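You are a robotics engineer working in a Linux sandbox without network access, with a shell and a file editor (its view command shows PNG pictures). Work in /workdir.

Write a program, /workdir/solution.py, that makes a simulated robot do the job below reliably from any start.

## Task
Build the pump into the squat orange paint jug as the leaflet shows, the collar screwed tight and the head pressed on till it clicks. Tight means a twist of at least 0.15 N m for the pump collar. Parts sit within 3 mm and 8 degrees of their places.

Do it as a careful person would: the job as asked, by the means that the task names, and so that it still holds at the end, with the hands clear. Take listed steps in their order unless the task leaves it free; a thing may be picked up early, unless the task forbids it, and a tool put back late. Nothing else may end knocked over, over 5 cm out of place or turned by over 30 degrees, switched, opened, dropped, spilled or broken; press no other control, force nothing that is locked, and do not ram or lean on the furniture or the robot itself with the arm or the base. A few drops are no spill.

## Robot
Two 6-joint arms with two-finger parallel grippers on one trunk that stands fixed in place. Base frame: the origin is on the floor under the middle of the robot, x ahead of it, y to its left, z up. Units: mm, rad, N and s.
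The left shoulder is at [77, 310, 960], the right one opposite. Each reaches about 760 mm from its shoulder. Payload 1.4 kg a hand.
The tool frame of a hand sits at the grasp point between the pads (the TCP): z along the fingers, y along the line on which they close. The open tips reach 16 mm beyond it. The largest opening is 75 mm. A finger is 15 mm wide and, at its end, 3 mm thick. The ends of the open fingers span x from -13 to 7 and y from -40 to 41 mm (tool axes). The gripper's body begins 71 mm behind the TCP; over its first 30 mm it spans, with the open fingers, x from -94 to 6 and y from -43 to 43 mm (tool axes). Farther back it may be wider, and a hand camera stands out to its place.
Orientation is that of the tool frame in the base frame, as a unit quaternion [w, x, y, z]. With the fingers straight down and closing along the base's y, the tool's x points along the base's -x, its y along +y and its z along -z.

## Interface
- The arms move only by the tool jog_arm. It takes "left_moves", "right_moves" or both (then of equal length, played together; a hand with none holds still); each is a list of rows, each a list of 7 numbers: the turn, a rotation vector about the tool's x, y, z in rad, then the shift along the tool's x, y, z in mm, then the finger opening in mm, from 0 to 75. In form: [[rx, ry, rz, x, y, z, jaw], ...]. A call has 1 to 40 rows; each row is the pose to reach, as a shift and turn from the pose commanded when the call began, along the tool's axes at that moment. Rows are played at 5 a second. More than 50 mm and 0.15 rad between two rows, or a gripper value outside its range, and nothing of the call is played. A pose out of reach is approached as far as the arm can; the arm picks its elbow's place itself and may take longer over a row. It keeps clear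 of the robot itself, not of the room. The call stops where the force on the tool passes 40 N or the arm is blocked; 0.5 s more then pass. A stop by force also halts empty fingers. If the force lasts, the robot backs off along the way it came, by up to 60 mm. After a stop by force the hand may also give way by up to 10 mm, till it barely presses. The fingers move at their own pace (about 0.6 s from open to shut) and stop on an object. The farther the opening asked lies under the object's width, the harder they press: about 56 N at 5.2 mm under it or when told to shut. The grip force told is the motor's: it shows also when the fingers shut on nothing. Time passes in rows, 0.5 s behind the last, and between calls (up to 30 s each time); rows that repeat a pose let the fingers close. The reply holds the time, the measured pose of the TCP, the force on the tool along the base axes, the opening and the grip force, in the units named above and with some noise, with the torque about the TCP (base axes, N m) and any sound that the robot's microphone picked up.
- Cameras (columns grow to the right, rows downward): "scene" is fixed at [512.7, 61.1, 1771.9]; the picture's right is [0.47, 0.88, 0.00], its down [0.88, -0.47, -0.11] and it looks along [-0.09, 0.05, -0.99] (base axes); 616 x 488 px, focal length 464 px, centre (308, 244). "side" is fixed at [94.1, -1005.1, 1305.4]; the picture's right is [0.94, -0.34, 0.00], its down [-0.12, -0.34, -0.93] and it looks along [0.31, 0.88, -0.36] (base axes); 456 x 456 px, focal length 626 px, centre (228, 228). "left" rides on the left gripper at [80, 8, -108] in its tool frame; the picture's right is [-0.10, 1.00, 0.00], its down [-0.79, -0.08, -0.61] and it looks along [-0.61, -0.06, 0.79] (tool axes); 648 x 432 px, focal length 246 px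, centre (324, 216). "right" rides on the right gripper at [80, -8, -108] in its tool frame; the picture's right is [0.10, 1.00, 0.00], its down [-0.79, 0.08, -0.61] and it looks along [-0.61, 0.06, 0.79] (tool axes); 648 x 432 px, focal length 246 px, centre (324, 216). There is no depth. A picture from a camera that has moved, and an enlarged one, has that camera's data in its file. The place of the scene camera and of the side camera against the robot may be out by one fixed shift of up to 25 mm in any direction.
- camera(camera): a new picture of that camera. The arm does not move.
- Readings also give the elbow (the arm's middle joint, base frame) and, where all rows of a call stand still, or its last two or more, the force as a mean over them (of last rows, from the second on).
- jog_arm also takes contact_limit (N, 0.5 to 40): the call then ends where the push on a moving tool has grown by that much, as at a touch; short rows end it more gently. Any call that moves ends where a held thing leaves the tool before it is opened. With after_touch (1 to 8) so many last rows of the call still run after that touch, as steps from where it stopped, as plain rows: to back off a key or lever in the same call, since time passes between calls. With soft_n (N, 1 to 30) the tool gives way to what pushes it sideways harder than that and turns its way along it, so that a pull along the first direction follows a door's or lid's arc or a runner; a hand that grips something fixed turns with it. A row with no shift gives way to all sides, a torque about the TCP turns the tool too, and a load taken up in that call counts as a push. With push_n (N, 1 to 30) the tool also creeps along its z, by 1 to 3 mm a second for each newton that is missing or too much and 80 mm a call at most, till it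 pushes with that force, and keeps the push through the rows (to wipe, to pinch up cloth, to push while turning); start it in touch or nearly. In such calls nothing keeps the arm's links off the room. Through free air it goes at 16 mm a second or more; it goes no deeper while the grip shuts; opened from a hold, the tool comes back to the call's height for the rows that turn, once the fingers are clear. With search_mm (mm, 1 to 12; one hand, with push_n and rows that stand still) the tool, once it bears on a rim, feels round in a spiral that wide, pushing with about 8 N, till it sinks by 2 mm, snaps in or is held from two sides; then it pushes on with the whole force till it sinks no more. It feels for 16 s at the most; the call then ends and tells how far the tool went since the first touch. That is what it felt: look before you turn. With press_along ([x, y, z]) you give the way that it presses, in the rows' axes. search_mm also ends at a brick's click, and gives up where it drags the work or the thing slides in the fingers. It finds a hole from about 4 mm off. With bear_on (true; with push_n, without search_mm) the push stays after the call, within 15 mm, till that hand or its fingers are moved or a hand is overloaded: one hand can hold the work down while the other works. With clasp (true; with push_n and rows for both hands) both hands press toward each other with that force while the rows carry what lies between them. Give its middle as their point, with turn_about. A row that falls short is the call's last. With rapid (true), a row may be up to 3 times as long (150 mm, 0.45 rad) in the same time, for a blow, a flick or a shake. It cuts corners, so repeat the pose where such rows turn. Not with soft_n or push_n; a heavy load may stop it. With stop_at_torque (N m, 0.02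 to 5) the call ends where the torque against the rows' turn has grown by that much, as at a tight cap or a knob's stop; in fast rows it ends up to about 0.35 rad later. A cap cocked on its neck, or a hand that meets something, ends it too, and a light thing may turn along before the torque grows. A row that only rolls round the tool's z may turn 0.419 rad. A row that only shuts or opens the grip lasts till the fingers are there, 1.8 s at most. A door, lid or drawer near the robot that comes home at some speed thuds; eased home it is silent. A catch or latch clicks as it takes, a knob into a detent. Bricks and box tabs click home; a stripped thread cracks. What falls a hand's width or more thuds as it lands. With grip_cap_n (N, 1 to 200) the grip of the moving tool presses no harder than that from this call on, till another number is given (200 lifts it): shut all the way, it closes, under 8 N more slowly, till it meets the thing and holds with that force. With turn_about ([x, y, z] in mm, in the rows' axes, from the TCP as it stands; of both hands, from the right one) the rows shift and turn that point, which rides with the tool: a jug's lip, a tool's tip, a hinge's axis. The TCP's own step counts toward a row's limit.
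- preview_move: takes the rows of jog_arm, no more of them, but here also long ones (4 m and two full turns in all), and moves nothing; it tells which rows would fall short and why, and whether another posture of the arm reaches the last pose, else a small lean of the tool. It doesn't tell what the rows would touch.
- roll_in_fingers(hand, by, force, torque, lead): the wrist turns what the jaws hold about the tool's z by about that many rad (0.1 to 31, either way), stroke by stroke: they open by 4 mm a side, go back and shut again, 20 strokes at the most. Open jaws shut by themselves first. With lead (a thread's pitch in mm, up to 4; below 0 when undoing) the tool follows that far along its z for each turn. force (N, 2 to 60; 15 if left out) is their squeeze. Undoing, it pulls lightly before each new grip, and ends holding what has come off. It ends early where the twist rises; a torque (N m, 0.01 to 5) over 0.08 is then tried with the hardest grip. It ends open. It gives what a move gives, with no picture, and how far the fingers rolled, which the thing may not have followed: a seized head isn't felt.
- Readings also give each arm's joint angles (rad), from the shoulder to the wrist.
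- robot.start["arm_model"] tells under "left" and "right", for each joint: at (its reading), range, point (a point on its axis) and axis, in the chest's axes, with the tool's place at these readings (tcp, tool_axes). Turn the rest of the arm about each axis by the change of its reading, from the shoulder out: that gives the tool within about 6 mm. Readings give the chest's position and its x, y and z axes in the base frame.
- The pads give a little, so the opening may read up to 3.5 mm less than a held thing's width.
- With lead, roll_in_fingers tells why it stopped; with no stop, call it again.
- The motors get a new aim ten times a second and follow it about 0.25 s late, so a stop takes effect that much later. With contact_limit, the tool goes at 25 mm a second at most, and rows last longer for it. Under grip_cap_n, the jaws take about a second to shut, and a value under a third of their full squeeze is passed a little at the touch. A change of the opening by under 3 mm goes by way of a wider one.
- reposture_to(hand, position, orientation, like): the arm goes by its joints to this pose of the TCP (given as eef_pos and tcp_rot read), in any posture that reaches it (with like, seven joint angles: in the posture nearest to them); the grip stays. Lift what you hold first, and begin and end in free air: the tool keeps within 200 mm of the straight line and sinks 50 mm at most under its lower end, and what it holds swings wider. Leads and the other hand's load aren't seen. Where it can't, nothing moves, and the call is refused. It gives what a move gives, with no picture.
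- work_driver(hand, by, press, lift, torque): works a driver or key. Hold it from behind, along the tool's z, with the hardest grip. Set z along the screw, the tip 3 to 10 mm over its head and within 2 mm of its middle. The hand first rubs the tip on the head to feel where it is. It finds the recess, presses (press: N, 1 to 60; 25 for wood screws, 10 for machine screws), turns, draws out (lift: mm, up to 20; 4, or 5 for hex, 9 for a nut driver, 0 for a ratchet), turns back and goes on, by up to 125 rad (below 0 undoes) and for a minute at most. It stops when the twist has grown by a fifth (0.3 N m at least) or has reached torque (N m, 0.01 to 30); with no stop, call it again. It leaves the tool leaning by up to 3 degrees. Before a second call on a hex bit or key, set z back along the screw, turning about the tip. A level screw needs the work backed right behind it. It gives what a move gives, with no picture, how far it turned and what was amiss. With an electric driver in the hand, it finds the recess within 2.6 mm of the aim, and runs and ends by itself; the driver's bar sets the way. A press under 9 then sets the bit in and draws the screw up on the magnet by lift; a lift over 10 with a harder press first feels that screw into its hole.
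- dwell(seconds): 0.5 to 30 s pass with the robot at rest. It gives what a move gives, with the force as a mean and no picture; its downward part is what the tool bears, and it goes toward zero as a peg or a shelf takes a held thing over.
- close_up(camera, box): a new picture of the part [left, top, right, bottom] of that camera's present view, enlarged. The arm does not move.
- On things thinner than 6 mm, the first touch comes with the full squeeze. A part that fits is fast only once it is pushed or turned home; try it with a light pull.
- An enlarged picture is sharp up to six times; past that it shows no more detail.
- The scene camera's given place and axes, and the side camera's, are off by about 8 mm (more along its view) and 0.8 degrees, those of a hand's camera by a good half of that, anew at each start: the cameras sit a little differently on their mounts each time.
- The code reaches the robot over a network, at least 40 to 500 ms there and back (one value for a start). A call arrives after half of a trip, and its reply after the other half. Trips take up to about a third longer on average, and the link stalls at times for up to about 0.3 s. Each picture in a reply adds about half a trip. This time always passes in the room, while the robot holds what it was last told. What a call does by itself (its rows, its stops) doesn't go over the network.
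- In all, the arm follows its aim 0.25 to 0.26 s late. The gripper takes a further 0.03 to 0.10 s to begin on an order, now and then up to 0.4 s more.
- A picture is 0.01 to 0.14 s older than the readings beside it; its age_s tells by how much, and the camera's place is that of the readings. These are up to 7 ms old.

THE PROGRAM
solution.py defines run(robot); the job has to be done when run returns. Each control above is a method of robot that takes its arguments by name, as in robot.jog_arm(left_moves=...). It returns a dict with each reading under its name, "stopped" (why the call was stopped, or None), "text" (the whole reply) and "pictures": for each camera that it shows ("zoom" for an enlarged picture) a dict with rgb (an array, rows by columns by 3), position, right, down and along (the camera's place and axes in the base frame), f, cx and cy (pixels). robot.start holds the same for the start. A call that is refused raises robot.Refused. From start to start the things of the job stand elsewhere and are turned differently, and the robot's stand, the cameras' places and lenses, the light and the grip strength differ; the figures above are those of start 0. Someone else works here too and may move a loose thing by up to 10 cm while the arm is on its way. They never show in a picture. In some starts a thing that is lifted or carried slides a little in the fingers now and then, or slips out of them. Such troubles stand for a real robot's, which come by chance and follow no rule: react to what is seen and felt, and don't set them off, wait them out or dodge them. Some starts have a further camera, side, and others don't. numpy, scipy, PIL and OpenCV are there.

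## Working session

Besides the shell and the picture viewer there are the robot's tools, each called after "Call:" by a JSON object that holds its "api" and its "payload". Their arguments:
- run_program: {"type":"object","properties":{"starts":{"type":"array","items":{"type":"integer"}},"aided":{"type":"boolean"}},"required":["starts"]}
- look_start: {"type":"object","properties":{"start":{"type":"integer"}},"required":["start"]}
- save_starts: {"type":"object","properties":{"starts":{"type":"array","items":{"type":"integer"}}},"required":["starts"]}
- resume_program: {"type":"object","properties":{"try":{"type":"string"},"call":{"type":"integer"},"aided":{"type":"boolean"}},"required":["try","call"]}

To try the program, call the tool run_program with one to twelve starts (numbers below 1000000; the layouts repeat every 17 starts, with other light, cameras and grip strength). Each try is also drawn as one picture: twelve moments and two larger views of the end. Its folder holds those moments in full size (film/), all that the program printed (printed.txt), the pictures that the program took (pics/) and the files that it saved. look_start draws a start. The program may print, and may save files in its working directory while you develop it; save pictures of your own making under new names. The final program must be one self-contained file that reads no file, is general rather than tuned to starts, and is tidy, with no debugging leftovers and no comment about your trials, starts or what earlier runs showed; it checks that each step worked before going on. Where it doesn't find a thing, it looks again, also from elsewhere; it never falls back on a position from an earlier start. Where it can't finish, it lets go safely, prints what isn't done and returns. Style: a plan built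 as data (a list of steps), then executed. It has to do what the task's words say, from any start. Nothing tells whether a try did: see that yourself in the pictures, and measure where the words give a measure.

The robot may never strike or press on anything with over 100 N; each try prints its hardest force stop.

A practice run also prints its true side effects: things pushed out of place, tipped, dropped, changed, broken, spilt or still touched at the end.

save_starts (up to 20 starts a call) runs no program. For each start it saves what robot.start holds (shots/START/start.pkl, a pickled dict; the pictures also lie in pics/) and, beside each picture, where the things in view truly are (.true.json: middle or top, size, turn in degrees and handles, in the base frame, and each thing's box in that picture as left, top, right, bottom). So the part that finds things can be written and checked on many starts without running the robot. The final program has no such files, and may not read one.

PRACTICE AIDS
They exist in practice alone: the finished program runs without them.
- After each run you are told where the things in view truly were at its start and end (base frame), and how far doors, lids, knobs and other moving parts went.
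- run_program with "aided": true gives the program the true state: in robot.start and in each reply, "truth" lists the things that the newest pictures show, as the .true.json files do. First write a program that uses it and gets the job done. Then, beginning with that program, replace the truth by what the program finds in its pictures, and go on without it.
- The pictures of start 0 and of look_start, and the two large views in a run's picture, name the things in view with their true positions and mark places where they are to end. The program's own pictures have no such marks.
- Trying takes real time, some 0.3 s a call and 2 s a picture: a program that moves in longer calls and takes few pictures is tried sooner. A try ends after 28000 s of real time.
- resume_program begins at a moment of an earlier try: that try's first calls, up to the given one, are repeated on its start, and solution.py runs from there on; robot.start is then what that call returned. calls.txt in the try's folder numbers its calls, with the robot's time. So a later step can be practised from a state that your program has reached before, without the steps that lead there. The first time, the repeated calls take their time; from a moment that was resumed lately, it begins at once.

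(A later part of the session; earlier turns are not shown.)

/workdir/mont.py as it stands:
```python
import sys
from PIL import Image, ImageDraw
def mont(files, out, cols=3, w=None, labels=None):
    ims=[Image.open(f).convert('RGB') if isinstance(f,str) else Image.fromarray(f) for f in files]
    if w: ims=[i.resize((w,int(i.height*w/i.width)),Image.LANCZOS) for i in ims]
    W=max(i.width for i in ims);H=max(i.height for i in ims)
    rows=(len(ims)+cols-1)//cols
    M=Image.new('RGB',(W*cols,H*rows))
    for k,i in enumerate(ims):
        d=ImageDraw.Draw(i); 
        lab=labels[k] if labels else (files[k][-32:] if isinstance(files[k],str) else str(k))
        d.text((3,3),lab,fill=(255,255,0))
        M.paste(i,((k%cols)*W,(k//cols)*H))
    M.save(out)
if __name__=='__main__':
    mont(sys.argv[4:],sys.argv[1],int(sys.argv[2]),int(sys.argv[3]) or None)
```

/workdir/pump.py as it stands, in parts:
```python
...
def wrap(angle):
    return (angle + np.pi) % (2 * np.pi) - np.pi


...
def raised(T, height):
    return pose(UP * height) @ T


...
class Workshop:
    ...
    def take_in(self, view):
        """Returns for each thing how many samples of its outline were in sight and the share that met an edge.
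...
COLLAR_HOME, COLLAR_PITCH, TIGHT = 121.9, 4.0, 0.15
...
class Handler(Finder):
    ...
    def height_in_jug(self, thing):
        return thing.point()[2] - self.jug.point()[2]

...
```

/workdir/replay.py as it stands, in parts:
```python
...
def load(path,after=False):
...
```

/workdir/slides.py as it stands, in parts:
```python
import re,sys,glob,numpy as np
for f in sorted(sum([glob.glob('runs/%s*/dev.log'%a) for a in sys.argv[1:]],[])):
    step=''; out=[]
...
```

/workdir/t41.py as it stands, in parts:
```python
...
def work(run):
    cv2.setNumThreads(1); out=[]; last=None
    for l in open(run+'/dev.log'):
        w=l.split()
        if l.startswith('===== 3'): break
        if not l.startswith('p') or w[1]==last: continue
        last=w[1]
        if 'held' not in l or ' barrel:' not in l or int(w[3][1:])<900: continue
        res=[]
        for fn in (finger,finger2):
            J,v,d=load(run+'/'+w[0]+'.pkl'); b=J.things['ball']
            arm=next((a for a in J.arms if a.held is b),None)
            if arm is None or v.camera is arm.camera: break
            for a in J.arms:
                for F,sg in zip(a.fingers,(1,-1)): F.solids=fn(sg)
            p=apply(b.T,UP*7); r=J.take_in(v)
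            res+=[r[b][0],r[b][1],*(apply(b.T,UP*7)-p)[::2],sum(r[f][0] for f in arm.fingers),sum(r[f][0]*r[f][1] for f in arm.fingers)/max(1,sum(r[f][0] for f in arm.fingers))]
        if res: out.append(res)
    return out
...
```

Call:
{"api": "run_program", "payload": {"starts": [333338,4033,4152,150003,4169,4186,210007,420011,640020,805005,910100,123456]}}

```text
start 333338: the program ran to its end; ended at 734 s after 368 calls; force stops 0; side effects: none; picture: runs/051_start333338/film.png
truly, at the start (base frame, mm): squat paint jug middle [601.0, -59.0, 807.0], turned -59.0 degrees; pump barrel middle [483.0, 197.0, 820.0], turned -71.0 degrees; valve ball middle [456.0, 108.0, 761.0], turned -161.0 degrees; pump spring middle [508.0, 126.0, 769.0], turned -161.0 degrees; pump piston middle [431.0, 179.0, 787.0], turned -161.0 degrees; dose ring middle [445.0, -314.0, 746.0], turned 158.0 degrees; pump collar middle [460.0, -72.0, 756.0], turned -90.0 degrees; pump head middle [505.0, -241.0, 776.0], turned -6.0 degrees; drying board middle [471.0, 156.0, 787.0], turned -71.0 degrees; peg block middle [505.0, -234.0, 758.0], turned -96.0 degrees
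truly, at the end (base frame, mm): squat paint jug middle [600.0, -57.0, 807.0], turned -70.0 degrees; pump barrel middle [601.0, -57.0, 820.0], turned -93.0 degrees; valve ball middle [601.0, -57.0, 821.0], turned 178.0 degrees; pump spring middle [601.0, -56.0, 848.0], turned 167.0 degrees; pump piston middle [600.0, -56.0, 900.0], turned -169.0 degrees; dose ring middle [601.0, -57.0, 900.0], turned 174.0 degrees; pump collar middle [600.0, -57.0, 877.0], turned 56.0 degrees; pump head middle [575.0, -65.0, 936.0], turned -71.0 degrees; peg block middle [505.0, -234.0, 758.0], turned -95.0 degrees; drying board middle [470.0, 156.0, 787.0], turned -70.0 degrees
SPOUT -54.0 -> -51.0 sd 0.27 label -69.9 off [0.7 0.1]
SPOUT -71.6 -> -71.3 sd 0.23 label -69.9 off [0.3 0.2]
finished: calls 368 t 733.3 real 865

start 4033: the program ran to its end; ended at 780 s after 379 calls; force stops 0; side effects: none; picture: runs/051_start4033/film.png
truly, at the start (base frame, mm): squat paint jug middle [595.0, -62.0, 807.0], turned -150.0 degrees; pump barrel middle [581.0, 141.0, 820.0], turned -127.0 degrees; valve ball middle [492.0, 114.0, 761.0], turned 143.0 degrees; pump spring middle [536.0, 81.0, 769.0], turned 143.0 degrees; pump piston middle [538.0, 174.0, 787.0], turned 143.0 degrees; dose ring middle [301.0, -88.0, 746.0], turned 142.0 degrees; pump collar middle [372.0, -30.0, 756.0], turned -159.0 degrees; pump head middle [405.0, -137.0, 776.0], turned -28.0 degrees; peg block middle [408.0, -131.0, 758.0], turned -118.0 degrees; drying board middle [540.0, 128.0, 787.0], turned -127.0 degrees
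truly, at the end (base frame, mm): squat paint jug middle [594.0, -60.0, 807.0], turned -161.0 degrees; pump barrel middle [595.0, -60.0, 820.0], turned -155.0 degrees; valve ball middle [595.0, -60.0, 821.0], turned 118.0 degrees; pump spring middle [595.0, -60.0, 848.0], turned 109.0 degrees; pump piston middle [594.0, -60.0, 900.0], turned 35.0 degrees; dose ring middle [594.0, -60.0, 900.0], turned 80.0 degrees; pump collar middle [594.0, -60.0, 877.0], turned -21.0 degrees; pump head middle [586.0, -34.0, 937.0], turned -162.0 degrees; peg block middle [409.0, -131.0, 758.0], turned -119.0 degrees; drying board middle [539.0, 129.0, 787.0], turned -126.0 degrees
SPOUT -81.1 -> -79.9 sd 0.25 label -160.7 off [-0.2  0.3]
SPOUT -160.1 -> -157.0 sd 0.24 label -160.7 off [0.  0.5]
SPOUT -162.1 -> -161.5 sd 0.21 label -160.0 off [0.3 0.4]
finished: calls 379 t 779.4 real 894

start 4152: the program ran to its end; ended at 746 s after 406 calls; force stops 0; side effects: none; picture: runs/051_start4152/film.png
truly, at the start (base frame, mm): squat paint jug middle [595.0, -62.0, 807.0], turned -150.0 degrees; pump barrel middle [581.0, 141.0, 820.0], turned -127.0 degrees; valve ball middle [492.0, 114.0, 761.0], turned 143.0 degrees; pump spring middle [536.0, 81.0, 769.0], turned 143.0 degrees; pump piston middle [538.0, 174.0, 787.0], turned 143.0 degrees; dose ring middle [301.0, -88.0, 746.0], turned 142.0 degrees; pump collar middle [372.0, -30.0, 756.0], turned -159.0 degrees; pump head middle [405.0, -137.0, 776.0], turned -28.0 degrees; peg block middle [408.0, -131.0, 758.0], turned -118.0 degrees
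truly, at the end (base frame, mm): squat paint jug middle [593.0, -58.0, 807.0], turned -166.0 degrees; pump barrel middle [593.0, -58.0, 820.0], turned -158.0 degrees; valve ball middle [593.0, -58.0, 821.0], turned 115.0 degrees; pump spring middle [592.0, -58.0, 848.0], turned 96.0 degrees; pump piston middle [593.0, -58.0, 900.0], turned 1.0 degrees; dose ring middle [593.0, -58.0, 900.0], turned 74.0 degrees; pump collar middle [593.0, -58.0, 877.0], turned -16.0 degrees; pump head middle [586.0, -32.0, 937.0], turned -166.0 degrees; peg block middle [409.0, -130.0, 758.0], turned -118.0 degrees; drying board middle [539.0, 128.0, 787.0], turned -127.0 degrees
SPOUT -58.8 -> -56.3 sd 0.30 label -164.9 off [ 0.1 -0.2]
SPOUT -161.2 -> -158.2 sd 0.26 label -165.1 off [-1.9  1.9]
SPOUT -166.9 -> -166.6 sd 0.24 label -164.8 off [-0.1  0.6]
finished: calls 406 t 745.3 real 849

start 150003: the program ran to its end; ended at 687 s after 322 calls; force stops 0; side effects: none; picture: runs/051_start150003/film.png
truly, at the start (base frame, mm): squat paint jug middle [567.0, -79.0, 807.0], turned -56.0 degrees; pump barrel middle [486.0, 187.0, 820.0], turned -85.0 degrees; valve ball middle [438.0, 107.0, 761.0], turned -175.0 degrees; pump spring middle [492.0, 112.0, 769.0], turned -175.0 degrees; pump piston middle [431.0, 182.0, 787.0], turned -175.0 degrees; dose ring middle [487.0, -311.0, 746.0], turned -147.0 degrees; pump collar middle [434.0, -174.0, 756.0], turned -127.0 degrees; pump head middle [573.0, -231.0, 776.0], turned 14.0 degrees; drying board middle [464.0, 150.0, 787.0], turned -85.0 degrees; peg block middle [572.0, -225.0, 758.0], turned -76.0 degrees
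truly, at the end (base frame, mm): squat paint jug middle [563.0, -82.0, 807.0], turned -63.0 degrees; pump barrel middle [563.0, -82.0, 820.0], turned -107.0 degrees; valve ball middle [563.0, -82.0, 821.0], turned 153.0 degrees; pump spring middle [564.0, -81.0, 848.0], turned 157.0 degrees; pump piston middle [563.0, -82.0, 900.0], turned 145.0 degrees; dose ring middle [563.0, -82.0, 900.0], turned -123.0 degrees; pump collar middle [563.0, -82.0, 877.0], turned 35.0 degrees; pump head middle [539.0, -94.0, 937.0], turned -64.0 degrees; drying board middle [462.0, 150.0, 787.0], turned -84.0 degrees; peg block middle [570.0, -225.0, 758.0], turned -74.0 degrees
SPOUT -67.5 -> -65.5 sd 0.29 label -65.1 off [ 0.5 -0.1]
finished: calls 322 t 685.5 real 708

start 4169: the program ran to its end; ended at 762 s after 392 calls; force stops 0; side effects: none; picture: runs/051_start4169/film.png
truly, at the start (base frame, mm): squat paint jug middle [595.0, -62.0, 807.0], turned -150.0 degrees; pump barrel middle [581.0, 141.0, 820.0], turned -127.0 degrees; valve ball middle [492.0, 114.0, 761.0], turned 143.0 degrees; pump spring middle [536.0, 81.0, 769.0], turned 143.0 degrees; pump piston middle [538.0, 174.0, 787.0], turned 143.0 degrees; dose ring middle [301.0, -88.0, 746.0], turned 142.0 degrees; pump collar middle [372.0, -30.0, 756.0], turned -159.0 degrees; pump head middle [405.0, -137.0, 776.0], turned -28.0 degrees; peg block middle [408.0, -131.0, 758.0], turned -118.0 degrees; drying board middle [540.0, 128.0, 787.0], turned -127.0 degrees
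truly, at the end (base frame, mm): squat paint jug middle [593.0, -61.0, 807.0], turned -159.0 degrees; pump barrel middle [594.0, -60.0, 820.0], turned -153.0 degrees; valve ball middle [594.0, -60.0, 821.0], turned 122.0 degrees; pump spring middle [593.0, -59.0, 848.0], turned 108.0 degrees; pump piston middle [593.0, -60.0, 900.0], turned 37.0 degrees; dose ring middle [593.0, -60.0, 900.0], turned 70.0 degrees; pump collar middle [593.0, -61.0, 877.0], turned -16.0 degrees; pump head middle [584.0, -35.0, 936.0], turned -160.0 degrees; peg block middle [407.0, -131.0, 758.0], turned -117.0 degrees; drying board middle [540.0, 128.0, 787.0], turned -127.0 degrees
SPOUT -80.6 -> -79.3 sd 0.25 label -159.0 off [-0.   0.5]
SPOUT -156.9 -> -156.3 sd 0.23 label -159.0 off [0.  0.6]
SPOUT -161.9 -> -160.1 sd 0.22 label -158.9 off [0.5 1. ]
finished: calls 392 t 761.4 real 865

start 4186: the program ran to its end; ended at 689 s after 374 calls; force stops 0; side effects: none; picture: runs/051_start4186/film.png
truly, at the start (base frame, mm): squat paint jug middle [595.0, -62.0, 807.0], turned -150.0 degrees; pump barrel middle [581.0, 141.0, 820.0], turned -127.0 degrees; valve ball middle [492.0, 114.0, 761.0], turned 143.0 degrees; pump spring middle [536.0, 81.0, 769.0], turned 143.0 degrees; pump piston middle [538.0, 174.0, 787.0], turned 143.0 degrees; dose ring middle [301.0, -88.0, 746.0], turned 142.0 degrees; pump collar middle [372.0, -30.0, 756.0], turned -159.0 degrees; pump head middle [405.0, -137.0, 776.0], turned -28.0 degrees; peg block middle [408.0, -131.0, 758.0], turned -118.0 degrees; drying board middle [540.0, 128.0, 787.0], turned -127.0 degrees
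truly, at the end (base frame, mm): squat paint jug middle [594.0, -60.0, 807.0], turned -158.0 degrees; pump barrel middle [594.0, -60.0, 820.0], turned -146.0 degrees; pump piston middle [594.0, -60.0, 900.0], turned 21.0 degrees; dose ring middle [594.0, -59.0, 900.0], turned 53.0 degrees; pump collar middle [594.0, -60.0, 877.0], turned -16.0 degrees; pump head middle [584.0, -35.0, 936.0], turned -159.0 degrees; peg block middle [410.0, -130.0, 758.0], turned -119.0 degrees; drying board middle [540.0, 128.0, 787.0], turned -127.0 degrees
SPOUT -61.9 -> -59.4 sd 0.30 label -157.7 off [0.  0.2]
SPOUT -159.4 -> -159.3 sd 0.25 label -157.8 off [-0.3  0.8]
finished: calls 374 t 688.0 real 789

start 210007: the program ran to its end; ended at 776 s after 400 calls; force stops 0; side effects: none; picture: runs/051_start210007/film.png
truly, at the start (base frame, mm): squat paint jug middle [599.0, -41.0, 807.0], turned -85.0 degrees; pump barrel middle [482.0, 173.0, 820.0], turned -93.0 degrees; valve ball middle [423.0, 101.0, 761.0], turned 177.0 degrees; pump spring middle [478.0, 98.0, 769.0], turned 177.0 degrees; pump piston middle [427.0, 176.0, 787.0], turned 177.0 degrees; dose ring middle [394.0, -185.0, 746.0], turned -156.0 degrees; pump collar middle [465.0, -59.0, 756.0], turned -100.0 degrees; pump head middle [577.0, -189.0, 776.0], turned -2.0 degrees; drying board middle [455.0, 139.0, 787.0], turned -93.0 degrees
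truly, at the end (base frame, mm): squat paint jug middle [597.0, -38.0, 807.0], turned -98.0 degrees; pump barrel middle [597.0, -38.0, 820.0], turned -122.0 degrees; valve ball middle [597.0, -38.0, 821.0], turned 34.0 degrees; pump spring middle [597.0, -38.0, 848.0], turned 146.0 degrees; pump piston middle [598.0, -38.0, 900.0], turned 68.0 degrees; dose ring middle [597.0, -38.0, 900.0], turned -107.0 degrees; pump collar middle [597.0, -38.0, 877.0], turned 57.0 degrees; pump head middle [571.0, -34.0, 937.0], turned -99.0 degrees; drying board middle [456.0, 140.0, 787.0], turned -93.0 degrees; peg block middle [577.0, -182.0, 758.0], turned -91.0 degrees
SPOUT -50.6 -> -48.7 sd 0.23 label -97.5 off [0.1 0.2]
SPOUT -99.1 -> -99.0 sd 0.21 label -97.6 off [0.2 0. ]
finished: calls 400 t 774.8 real 885

start 420011: the program ran to its end; ended at 685 s after 328 calls; force stops 0; side effects: none; picture: runs/051_start420011/film.png
truly, at the start (base frame, mm): squat paint jug middle [555.0, -52.0, 807.0], turned -105.0 degrees; pump barrel middle [532.0, 157.0, 820.0], turned -111.0 degrees; valve ball middle [454.0, 106.0, 761.0], turned 159.0 degrees; pump spring middle [506.0, 87.0, 769.0], turned 159.0 degrees; pump piston middle [481.0, 176.0, 787.0], turned 159.0 degrees; dose ring middle [440.0, -313.0, 746.0], turned 143.0 degrees; pump collar middle [432.0, -140.0, 756.0], turned -95.0 degrees; pump head middle [580.0, -219.0, 776.0], turned -15.0 degrees; drying board middle [497.0, 133.0, 787.0], turned -111.0 degrees
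truly, at the end (base frame, mm): squat paint jug middle [554.0, -51.0, 807.0], turned -115.0 degrees; pump barrel middle [554.0, -52.0, 820.0], turned -131.0 degrees; valve ball middle [554.0, -52.0, 821.0], turned 159.0 degrees; pump spring middle [555.0, -52.0, 848.0], turned 134.0 degrees; pump piston middle [554.0, -51.0, 900.0], turned 77.0 degrees; dose ring middle [554.0, -51.0, 900.0], turned 172.0 degrees; pump collar middle [554.0, -51.0, 877.0], turned 75.0 degrees; pump head middle [530.0, -39.0, 936.0], turned -117.0 degrees; drying board middle [495.0, 134.0, 787.0], turned -110.0 degrees; peg block middle [582.0, -212.0, 758.0], turned -105.0 degrees
SPOUT -55.6 -> -54.1 sd 0.24 label -113.4 off [0.2 0.1]
SPOUT -114.5 -> -114.3 sd 0.24 label -113.5 off [0.2 0.4]
finished: calls 328 t 684.0 real 759

start 640020: the program ran to its end; ended at 686 s after 359 calls; force stops 0; side effects: none; picture: runs/051_start640020/film.png
truly, at the start (base frame, mm): squat paint jug middle [595.0, -62.0, 807.0], turned -150.0 degrees; pump barrel middle [581.0, 141.0, 820.0], turned -127.0 degrees; valve ball middle [492.0, 114.0, 761.0], turned 143.0 degrees; pump spring middle [536.0, 81.0, 769.0], turned 143.0 degrees; pump piston middle [538.0, 174.0, 787.0], turned 143.0 degrees; dose ring middle [301.0, -88.0, 746.0], turned 142.0 degrees; pump collar middle [372.0, -30.0, 756.0], turned -159.0 degrees; pump head middle [405.0, -137.0, 776.0], turned -28.0 degrees; peg block middle [408.0, -131.0, 758.0], turned -118.0 degrees; drying board middle [540.0, 128.0, 787.0], turned -127.0 degrees
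truly, at the end (base frame, mm): squat paint jug middle [594.0, -59.0, 807.0], turned -158.0 degrees; pump barrel middle [595.0, -59.0, 820.0], turned -159.0 degrees; valve ball middle [595.0, -59.0, 821.0], turned 119.0 degrees; pump spring middle [595.0, -58.0, 848.0], turned 113.0 degrees; pump piston middle [595.0, -59.0, 900.0], turned 34.0 degrees; dose ring middle [594.0, -59.0, 900.0], turned 70.0 degrees; pump collar middle [594.0, -59.0, 877.0], turned -18.0 degrees; pump head middle [584.0, -34.0, 936.0], turned -156.0 degrees; peg block middle [408.0, -131.0, 758.0], turned -118.0 degrees; drying board middle [540.0, 128.0, 787.0], turned -127.0 degrees
SPOUT -70.8 -> -68.7 sd 0.29 label -157.9 off [-0.2  0.4]
SPOUT -158.6 -> -156.4 sd 0.26 label -158.1 off [-0.3  0.9]
finished: calls 359 t 685.3 real 794

start 805005: the program ran to its end; ended at 857 s after 377 calls; force stops 0; side effects: none; picture: runs/051_start805005/film.png
truly, at the start (base frame, mm): squat paint jug middle [595.0, -62.0, 807.0], turned -150.0 degrees; pump barrel middle [581.0, 141.0, 820.0], turned -127.0 degrees; valve ball middle [492.0, 114.0, 761.0], turned 143.0 degrees; pump spring middle [536.0, 81.0, 769.0], turned 143.0 degrees; pump piston middle [538.0, 174.0, 787.0], turned 143.0 degrees; dose ring middle [301.0, -88.0, 746.0], turned 142.0 degrees; pump collar middle [372.0, -30.0, 756.0], turned -159.0 degrees; pump head middle [405.0, -137.0, 776.0], turned -28.0 degrees; peg block middle [408.0, -131.0, 758.0], turned -118.0 degrees; drying board middle [540.0, 128.0, 787.0], turned -127.0 degrees
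truly, at the end (base frame, mm): squat paint jug middle [593.0, -56.0, 807.0], turned 168.0 degrees; pump barrel middle [593.0, -55.0, 820.0], turned 178.0 degrees; valve ball middle [593.0, -55.0, 821.0], turned 116.0 degrees; pump spring middle [593.0, -56.0, 848.0], turned 83.0 degrees; pump piston middle [593.0, -55.0, 900.0], turned -17.0 degrees; dose ring middle [593.0, -55.0, 900.0], turned 60.0 degrees; pump collar middle [593.0, -56.0, 877.0], turned -52.0 degrees; pump head middle [597.0, -29.0, 936.0], turned 170.0 degrees; peg block middle [408.0, -131.0, 758.0], turned -118.0 degrees; drying board middle [540.0, 128.0, 787.0], turned -127.0 degrees
SPOUT -82.5 -> -81.5 sd 0.29 label 168.4 off [-0.   0.3]
SPOUT -166.8 -> -164.4 sd 0.26 label 168.2 off [-0.6  0.9]
SPOUT 169.3 -> 170.1 sd 0.24 label 168.5 off [-0.1  1. ]
finished: calls 377 t 855.6 real 930

start 910100: the program ran to its end; ended at 767 s after 374 calls; force stops 0; side effects: none; picture: runs/051_start910100/film.png
truly, at the start (base frame, mm): squat paint jug middle [555.0, -93.0, 807.0], turned -116.0 degrees; pump barrel middle [507.0, 103.0, 820.0], turned -93.0 degrees; valve ball middle [448.0, 32.0, 761.0], turned 177.0 degrees; pump spring middle [503.0, 29.0, 769.0], turned 177.0 degrees; pump piston middle [452.0, 107.0, 787.0], turned 177.0 degrees; dose ring middle [427.0, -298.0, 746.0], turned -175.0 degrees; pump collar middle [437.0, -189.0, 756.0], turned -74.0 degrees; pump head middle [570.0, -241.0, 776.0], turned -18.0 degrees; drying board middle [480.0, 70.0, 787.0], turned -93.0 degrees; peg block middle [572.0, -235.0, 758.0], turned -108.0 degrees
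truly, at the end (base frame, mm): squat paint jug middle [551.0, -91.0, 807.0], turned -130.0 degrees; pump barrel middle [551.0, -92.0, 820.0], turned -131.0 degrees; valve ball middle [551.0, -92.0, 821.0], turned 145.0 degrees; pump spring middle [551.0, -93.0, 848.0], turned 146.0 degrees; pump piston middle [551.0, -91.0, 900.0], turned 75.0 degrees; dose ring middle [551.0, -91.0, 900.0], turned -157.0 degrees; pump collar middle [551.0, -91.0, 877.0], turned 81.0 degrees; pump head middle [532.0, -73.0, 937.0], turned -132.0 degrees; peg block middle [571.0, -235.0, 758.0], turned -107.0 degrees; drying board middle [479.0, 70.0, 787.0], turned -93.0 degrees
SPOUT -73.8 -> -72.4 sd 0.23 label -131.2 off [0.7 0.4]
SPOUT -133.7 -> -132.4 sd 0.23 label -131.3 off [0.6 0.3]
finished: calls 374 t 765.6 real 850

start 123456: the program ran to its end; ended at 781 s after 387 calls; force stops 0; side effects: none; picture: runs/051_start123456/film.png
truly, at the start (base frame, mm): squat paint jug middle [601.0, -59.0, 807.0], turned -59.0 degrees; pump barrel middle [483.0, 197.0, 820.0], turned -71.0 degrees; valve ball middle [456.0, 108.0, 761.0], turned -161.0 degrees; pump spring middle [508.0, 126.0, 769.0], turned -161.0 degrees; pump piston middle [431.0, 179.0, 787.0], turned -161.0 degrees; dose ring middle [445.0, -314.0, 746.0], turned 158.0 degrees; pump collar middle [460.0, -72.0, 756.0], turned -90.0 degrees; pump head middle [505.0, -241.0, 776.0], turned -6.0 degrees; drying board middle [471.0, 156.0, 787.0], turned -71.0 degrees; peg block middle [505.0, -234.0, 758.0], turned -96.0 degrees
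truly, at the end (base frame, mm): squat paint jug middle [599.0, -57.0, 807.0], turned -72.0 degrees; pump barrel middle [600.0, -58.0, 820.0], turned -116.0 degrees; valve ball middle [600.0, -58.0, 821.0], turned 168.0 degrees; pump spring middle [600.0, -58.0, 848.0], turned 156.0 degrees; pump piston middle [600.0, -57.0, 900.0], turned 134.0 degrees; dose ring middle [599.0, -58.0, 900.0], turned 171.0 degrees; pump collar middle [599.0, -57.0, 877.0], turned 56.0 degrees; pump head middle [574.0, -65.0, 936.0], turned -74.0 degrees; peg block middle [504.0, -234.0, 758.0], turned -95.0 degrees; drying board middle [470.0, 156.0, 787.0], turned -70.0 degrees
SPOUT -55.3 -> -52.6 sd 0.23 label -72.1 off [-0.2 -0.1]
SPOUT -73.7 -> -73.8 sd 0.22 label -72.2 off [-0.2  0. ]
finished: calls 387 t 779.5 real 888
```

```bash
cd /workdir && cp pump.py pump_051.py; sed -n '/===== 6/,/===== 8/p' runs/051_start805005/dev.log | grep -E "PULL|LABEL|STROKE|bear.*push (6|18)|STATE|=====" | cut -c1-150; cat > t43.py <<'E'
from replay import *
import re
def heights(run):
    L=open(run+'/dev.log').read(); L=L[L.index('===== 6'):L.index('===== 8')].splitlines(); out=[]; last=None
    for k,l in enumerate(L):
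        w=l.split()
        if l.startswith('===== 7'): out.append('|')
        if 'bear' in l and 'push 6' in l: out.append('[%s T%s]'%(w[3],re.search(r'T10 \[(.*?)\]',l).group(1).split()[-1]))
        if l.startswith('PULL'): out.append('[T%s]'%w[2])
        if l.startswith('LABEL'): out.append('L%.0f'%np.degrees(wrap(np.radians(float(w[1])-Y[int(run.split('start')[1])%17]))))
        if l.startswith('p') and '|' not in out and not L[k+1].startswith('p'):
            J,v,d=load(run+'/'+w[0]+'.pkl',True); out.append('%.1f'%(J.height_in_jug(J.things['collar'])-COLLAR_HOME))
    return out
import json
Y={}
for n in range(17):
    for f in glob.glob('shots/%d/**/*.true.json'%n,recursive=True):
        D=json.load(open(f)); D=D if isinstance(D,list) else D.get('things',D)
        for t in D:
            if t['name'].endswith('jug') and 'squat' in t['name']: Y[n]=t['yaw']
if __name__=='__main__':
  for pat in sys.argv[1:]:
    for run in sorted(glob.glob('runs/%s*'%pat)):
        try: print(run[14:],' '.join(heights(run)[2:]))
        except ValueError: pass
E
python3 t43.py 051 050 049
```

```text
===== 6 screw the collar down
STROKE collar right lean 65 yaw 80 asked -115 gets -115
  #193 bear r 38 push 6 asked [-6.2 14.3  0. ] err [-0.3 -1.8 -3. ] F [-0.4 -1.4  6.1] T10 [-3.3  0.8  0. ] w 46.1
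  #203 bear r 38 push 6 asked [-5.8 14.1  0. ] err [-0.2 -0.9 -2.3] F [-5.4 -3.6  5.3] T10 [ 1.3 -2.2  0.3] w 46.3
  #211 bear r 38 push 6 asked [-5.4 12.3  0. ] err [-0.1 -0.2 -2.4] F [-2.1 -2.8  6.1] T10 [-0.5 -0.4  0.3] w 46.5
  #218 bear r 38 push 6 asked [-6. 13.  0.] err [ 0.5 -1.1 -2.4] F [-3.5 -3.3  6.2] T10 [-0.1 -0.8  0.4] w 46.6
  #226 bear r 24 push 6 asked [-6.4  7.2  0. ] err [-0.9 -0.3 -3.6] F [-0.8  0.2  5.7] T10 [ 0.2 -0.6  0.3] w 47.2
  #234 bear r 23 push 6 asked [-6.5  7.   0. ] err [-2.   2.5 -4.2] F [-2.4 -0.6  5.7] T10 [-0.2 -0.8  2.1] w 47.0
STATE collar world [591.6 -60.3 861.8] in jug [  0.   -0.  121.7] tilt 0.2 yaw -20 truth None None None None jug None None
===== 7 tighten the collar
STROKE collar right lean 45 yaw 55 asked -57 gets -57
LABEL 177.9 sd 0.41 None
  #249 bear r 19 push 18 asked [-1.3  0.9  0. ] err [-3.4 -0.2 -3. ] F [-2.2 -2.   6.5] T10 [-0.8 -2.2  2.5] w 47.2
PULL Tz 0.25 slip 0
LABEL 168.7 sd 0.35 None
STATE collar world [588.8 -56.6 861.8] in jug [ -0.1   0.  121.7] tilt 0.4 yaw -20 truth None None None None jug None None
===== 8 put the dose ring on the stem
123456 5.9 [38 T0.6] 4.9 4.8 [38 T0.2] 3.6 3.5 [38 T0.3] 2.2 2.2 [38 T0.6] 1.0 0.9 [25 T0.5] 0.3 | L-4 [T0.08] L-4 [T0.00] L-4 [T0.20] L-5 [T0.31] L-13
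150003 5.9 [38 T0.3] 4.9 4.9 [38 T0.6] 3.5 3.6 [38 T1.1] 2.2 2.3 [38 T0.8] 1.0 1.1 [28 T1.4] -0.1 | L-1 [T0.15] L-2 [T0.27] L-9
210007 6.1 [37 T0.4] 4.9 4.8 [37 T0.4] 3.6 3.5 [37 T0.] 2.4 2.3 [37 T0.2] 1.2 1.1 [30 T0.7] 0.3 | L-1 [T0.09] L-1 [T0.01] L-1 [T0.23] L-3 [T0.23] L-13
333338 6.0 [38 T0.5] 4.8 4.7 [38 T0.5] 3.4 3.4 [38 T-0.3] 2.2 2.2 [38 T0.6] 1.0 0.9 [24 T0.2] 0.3 | L-1 [T0.07] L-1 [T0.03] L-1 [T0.30] L-2 [T0.28] L-11
4033 5.9 [38 T-0.2] 4.8 4.7 [38 T0.1] 3.5 3.4 [38 T0.2] 2.1 2.1 [38 T0.3] 0.9 0.8 [22 T1.] 0.2 | L-1 [T0.02] L-0 [T0.03] L-0 [T0.28] L-1 [T0.25] L-10
4152 6.0 [38 T0.4] 4.8 4.7 [38 T0.3] 3.5 3.4 [38 T0.5] 2.2 2.1 [38 T0.6] 1.0 0.9 [23 T0.1] 0.2 | L-1 [T0.02] L-1 [T0.02] L-1 [T0.17] L-1 [T0.28] L-5 [T0.27] L-15
4169 5.9 [38 T0.5] 4.7 4.7 [38 T0.1] 3.5 3.4 [38 T0.4] 2.2 2.2 [38 T0.3] 0.9 0.9 [24 T0.5] 0.1 | L-2 [T-0.01] L-2 [T0.19] L-2 [T0.26] L-9
4186 5.9 [38 T0.1] 4.8 4.7 [38 T0.3] 3.5 3.4 [38 T0.1] 2.2 2.1 [38 T0.1] 1.0 0.9 [25 T0.4] 0.2 | L-2 [T0.02] L-2 [T0.09] L-2 [T0.35] L-8
420011 5.9 [38 T0.6] 4.8 4.8 [38 T0.4] 3.7 3.5 [38 T0.7] 2.3 2.2 [38 T0.6] 1.1 1.0 [25 T0.6] 0.3 | L1 [T0.05] L1 [T0.24] L1 [T0.30] L-9
640020 5.8 [38 T0.3] 4.7 4.7 [38 T0.6] 3.6 3.5 [38 T0.3] 2.2 2.1 [38 T0.5] 1.0 0.9 [23 T0.7] 0.3 | L-2 [T0.05] L-2 [T0.07] L-2 [T0.14] L-2 [T0.26] L-8
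805005 5.9 [38 T0.] 4.8 4.7 [38 T0.3] 3.6 3.5 [38 T0.3] 2.3 2.2 [38 T0.4] 1.0 0.9 [24 T0.3] 1.0 0.9 [23 T2.1] -0.2 | L-32 [T0.25] L-41
910100 5.8 [38 T0.3] 5.0 4.8 [38 T0.2] 3.6 3.5 [38 T0.1] 2.3 2.2 [38 T0.3] 1.1 1.0 [26 T0.6] 0.2 | L-2 [T0.00] L-2 [T0.17] L-2 [T0.20] L-6 [T0.32] L-15
150003 5.9 [38 T0.4] 4.9 4.8 [38 T0.7] 3.5 3.5 [38 T-0.3] 2.2 2.1 [38 T0.3] 1.0 1.1 [28 T0.6] -0.2 | L-1 [T0.17] L-2 [T0.22] L-7
2010 6.0 [38 T0.7] 4.8 4.7 [38 T0.4] 3.6 3.4 [38 T0.5] 2.2 2.1 [38 T0.4] 1.0 0.9 [24 T0.8] 0.1 | L-1 [T0.04] L-1 [T0.11] L-1 [T0.25] L-6 [T0.34] L-16
4033 5.9 [38 T0.6] 4.7 4.7 [38 T0.3] 3.5 3.4 [38 T0.] 2.2 2.1 [38 T0.6] 0.9 0.9 [23 T0.3] 0.2 | L-1 [T0.02] L-1 [T0.06] L-1 [T0.23] L-2 [T0.22] L-11
4101 6.0 [38 T0.3] 4.9 4.8 [38 T0.5] 3.6 3.5 [38 T0.7] 2.3 2.2 [38 T0.3] 0.9 0.9 [23 T0.7] 0.2 | L-2 [T0.05] L-2 [T0.00] L-2 [T0.29] L-6 [T0.25] L-16
4118 5.9 [38 T0.2] 4.8 4.7 [38 T0.2] 3.5 3.4 [38 T0.] 2.2 2.1 [38 T0.6] 1.0 0.9 [23 T0.7] 0.2 | L-1 [T0.02] L-1 [T0.11] L-1 [T0.21] L-2 [T0.35] L-11
4135 6.0 [38 T0.1] 4.7 4.7 [38 T-0.1] 3.5 3.5 [38 T0.6] 2.2 2.2 [38 T-0.1] 0.8 0.9 [23 T0.5] 0.2 | L-2 [T0.02] L-1 [T0.05] L-1 [T0.38] L-3 [T0.25] L-13
4152 6.0 [38 T0.1] 4.8 4.7 [38 T0.8] 3.6 3.5 [38 T0.1] 2.2 2.1 [38 T0.4] 1.0 0.9 [24 T0.9] 0.2 | L-1 [T-0.04] L-1 [T0.04] L-1 [T0.23] L-2 [T0.19] L-8
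512345 5.9 [38 T0.5] 4.7 4.7 [38 T0.4] 3.4 3.4 [38 T0.5] 2.2 2.1 [38 T0.7] 0.9 0.9 [22 T1.3] 0.3 | L-2 [T0.04] L-2 [T0.05] L-2 [T0.27] L-4 [T0.29] L-13
700019 6.0 [38 T0.6] 4.8 4.8 [38 T0.5] 3.5 3.5 [38 T0.7] 2.3 2.3 [38 T-0.2] 1.1 1.0 [26 T0.9] -0.1 | L1 [T0.01] L1 [T0.23] L1 [T0.32] L-2 [T0.33] L-11
77001 6.0 [38 T0.3] 4.8 4.8 [38 T0.] 3.5 3.6 [38 T0.3] 2.2 2.3 [38 T0.6] 1.0 1.1 [28 T0.5] 0.1 | L-0 [T0.06] L-0 [T0.24] L-6
999983 6.0 [38 T0.3] 5.0 5.0 [38 T0.7] 3.6 3.7 [38 T0.4] 2.4 2.2 [38 T0.3] 1.1 0.9 [24 T0.2] 0.3 | L2 [T0.04] L2 [T0.09] L2 [T0.28] L-2 [T0.36] L-11
4075 5.8 [38 T0.2] 4.9 4.7 [38 T0.6] 3.6 3.5 [38 T0.3] 2.3 2.2 [38 T0.9] 1.0 0.9 [24 T0.1] 0.1 | L-1 [T0.03] L-2 [T0.26] L-2 [T0.23] L-8
4076 6.0 [38 T0.2] 4.9 4.7 [38 T0.5] 3.6 3.5 [38 T0.4] 2.3 2.2 [38 T0.7] 1.0 1.0 [25 T0.9] 0.1 | L-4 [T-0.02] L-4 [T0.05] L-4 [T0.13] L-5 [T0.24] L-13
4077 9.8 [38 T0.6] 6.1 6.3 [38 T0.1] 4.8 5.1 [38 T0.2] 3.5 3.8 [38 T0.3] 2.2 2.6 [38 T0.3] 1.0 1.3 [34 T0.8] -0.0 | L-10 [T0.24] L-10 [T0.29] L-18
4078 5.8 [38 T0.5] 4.8 4.7 [38 T0.7] 3.4 3.4 [38 T0.2] 2.1 2.1 [38 T0.3] 0.9 0.9 [23 T1.1] 0.2 | L-0 [T0.00] L-0 [T0.01] L-0 [T0.24] L-2 [T0.24] L-12
4079 5.8 [38 T0.7] 4.7 4.8 [38 T0.4] 3.3 3.3 [38 T0.4] 2.0 2.0 [38 T0.5] 0.8 0.8 [21 T1.1] 0.2 | L-2 [T0.08] L-2 [T0.03] L-2 [T0.27] L-2 [T0.28] L-9
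4080 5.9 [38 T0.4] 4.9 4.8 [38 T0.9] 3.5 3.5 [38 T0.4] 2.3 2.2 [38 T0.1] 0.9 0.9 [24 T0.7] 0.2 | L-2 [T0.03] L-2 [T0.10] L-2 [T0.20] L-4 [T0.25] L-15
4081 5.9 [34 T0.3] 5.0 5.0 [34 T0.5] 3.9 3.8 [34 T0.1] 2.8 2.7 [34 T0.4] 1.7 1.7 [34 T0.4] 0.5 0.5 [13 T0.5] 0.2 | L-3 [T0.00] L-3 [T0.07] L-3 [T0.24] L-5 [T0.16] L-14
4082 5.9 [38 T0.4] 4.8 4.7 [38 T0.7] 3.5 3.5 [38 T0.9] 2.2 2.2 [38 T0.6] 0.9 0.9 [24 T0.2] 0.3 | L-2 [T0.06] L-2 [T0.00] L-2 [T0.23] L-4 [T0.31] L-12
4083 6.1 [33 T0.9] 5.0 5.0 [33 T0.3] 3.9 4.0 [33 T0.6] 2.9 2.9 [33 T0.2] 1.8 1.8 [33 T0.3] 0.7 0.8 [20 T-0.1] 0.2 | L-4 [T0.04] L-4 [T0.02] L-4 [T0.14] L-3 [T0.14] L-8 [T0.20] L-18
4084 5.9 [38 T0.8] 4.9 4.8 [38 T0.1] 3.6 3.5 [38 T0.1] 2.2 2.1 [38 T-0.3] 0.9 0.9 [24 T0.6] 0.2 | L-3 [T0.01] L-2 [T0.06] L-2 [T0.27] L-6 [T0.31] L-16
4085 5.9 [38 T1.] 5.0 4.8 [38 T0.4] 3.7 3.6 [38 T0.5] 2.3 2.1 [38 T0.] 1.1 1.2 [30 T1.1] -0.2 | L-1 [T0.25] L-7
4086 6.0 [37 T0.5] 4.9 4.8 [37 T0.9] 3.6 3.6 [37 T0.5] 2.3 2.3 [37 T0.3] 1.2 1.2 [30 T-0.1] 0.2 | L-2 [T0.02] L-2 [T0.07] L-2 [T0.28] L-4 [T0.19] L-15
```

```bash
cd /workdir && sed -n '/#218 bear/,/===== 7/p' runs/051_start805005/dev.log | grep -E "^p|bear" | cut -c1-170; cat > t44.py <<'E'
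from replay import *
import re
run='runs/051_start805005'; L=open(run+'/dev.log').read(); L=L[L.index('#226 bear'):L.index('#234 bear')]
ps=re.findall(r'^(p\d+)',L,re.M); print(ps); ims=[]
J,v,d=load(run+'/'+ps[0]+'.pkl'); c=J.things['collar']
for dz in (0,-.4,-.7):
    out=[]
    for k in range(6):
        J,v,d=load(run+'/'+ps[0]+'.pkl'); c.T=raised(c.T,dz); r=J.take_in(v); out.append('%.2f(%.2f,j%d/%.2f)'%(J.height_in_jug(c)-COLLAR_HOME,r[c][1],*r[J.jug]))
    print(dz,*out)
mont([run+'/'+p+'.jpg' for p in ps],'v/col.png',2)
E
python3 t44.py
```

```text
  #218 bear r 38 push 6 asked [-6. 13.  0.] err [ 0.5 -1.1 -2.4] F [-3.5 -3.3  6.2] T10 [-0.1 -0.8  0.4] w 46.6
  #219 bear r 3 push 3 asked [0. 0. 0.] err [ 1.3 -2.4  2.4] F [-0.3  0.4  0.5] T10 [-1.4  0.8 -0.8] w 46.6
p084 #221 right f635 0.2s dtool [-1.3  3.5 -2.2] jug:106/0.99 piston:60/0.99 collar:315/0.97 rightF:130/0.97 rightF:130/0.98
p085 #223 right f663 0.2s dtool [ 0.7 -0.9 -0.3] jug:109/0.95 piston:59/1.00 collar:317/0.97 rightF:124/0.98 rightF:133/0.98
  #226 bear r 24 push 6 asked [-6.4  7.2  0. ] err [-0.9 -0.3 -3.6] F [-0.8  0.2  5.7] T10 [ 0.2 -0.6  0.3] w 47.2
  #227 bear r 3 push 3 asked [0. 0. 0.] err [ 1.4 -1.2  2.6] F [-1.1  0.6 -0.7] T10 [ 0.4 -0.6  0.2] w 47.2
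p086 #229 right f650 0.2s dtool [-1.4  0.9  0.6] jug:102/0.73 piston:63/1.00 collar:316/0.94 rightF:127/0.96 rightF:133/0.92
p087 #231 right f663 0.2s dtool [ 0.8 -0.6 -0.5] jug:112/0.85 piston:60/1.00 collar:315/0.98 rightF:125/0.97 rightF:139/0.97
  #234 bear r 23 push 6 asked [-6.5  7.   0. ] err [-2.   2.5 -4.2] F [-2.4 -0.6  5.7] T10 [-0.2 -0.8  2.1] w 47.0
  #235 bear r 3 push 3 asked [0. 0. 0.] err [1.5 0.1 2.9] F [0.5 1.  1.2] T10 [-0.1 -0.4 -0.4] w 47.0
p088 #237 right f649 0.2s dtool [-0.3 -5.   0. ] jug:103/0.98 piston:64/0.99 collar:317/0.95 rightF:118/0.98 rightF:140/0.96
['p086', 'p087']
0 0.99(0.93,j105/0.73) 0.43(0.94,j102/0.66) 1.02(0.93,j102/0.74) 1.00(0.93,j104/0.74) 1.02(0.93,j102/0.74) 1.02(0.93,j102/0.74)
-0.4 1.00(0.93,j102/0.74) 1.02(0.93,j102/0.74) 1.00(0.93,j102/0.74) 1.00(0.93,j102/0.73) 0.99(0.94,j104/0.74) 1.01(0.93,j102/0.74)
-0.7 0.17(0.93,j102/0.87) 1.00(0.93,j102/0.74) 1.00(0.93,j102/0.74) 0.98(0.93,j102/0.74) 0.99(0.93,j104/0.74) 0.98(0.93,j102/0.73)
```

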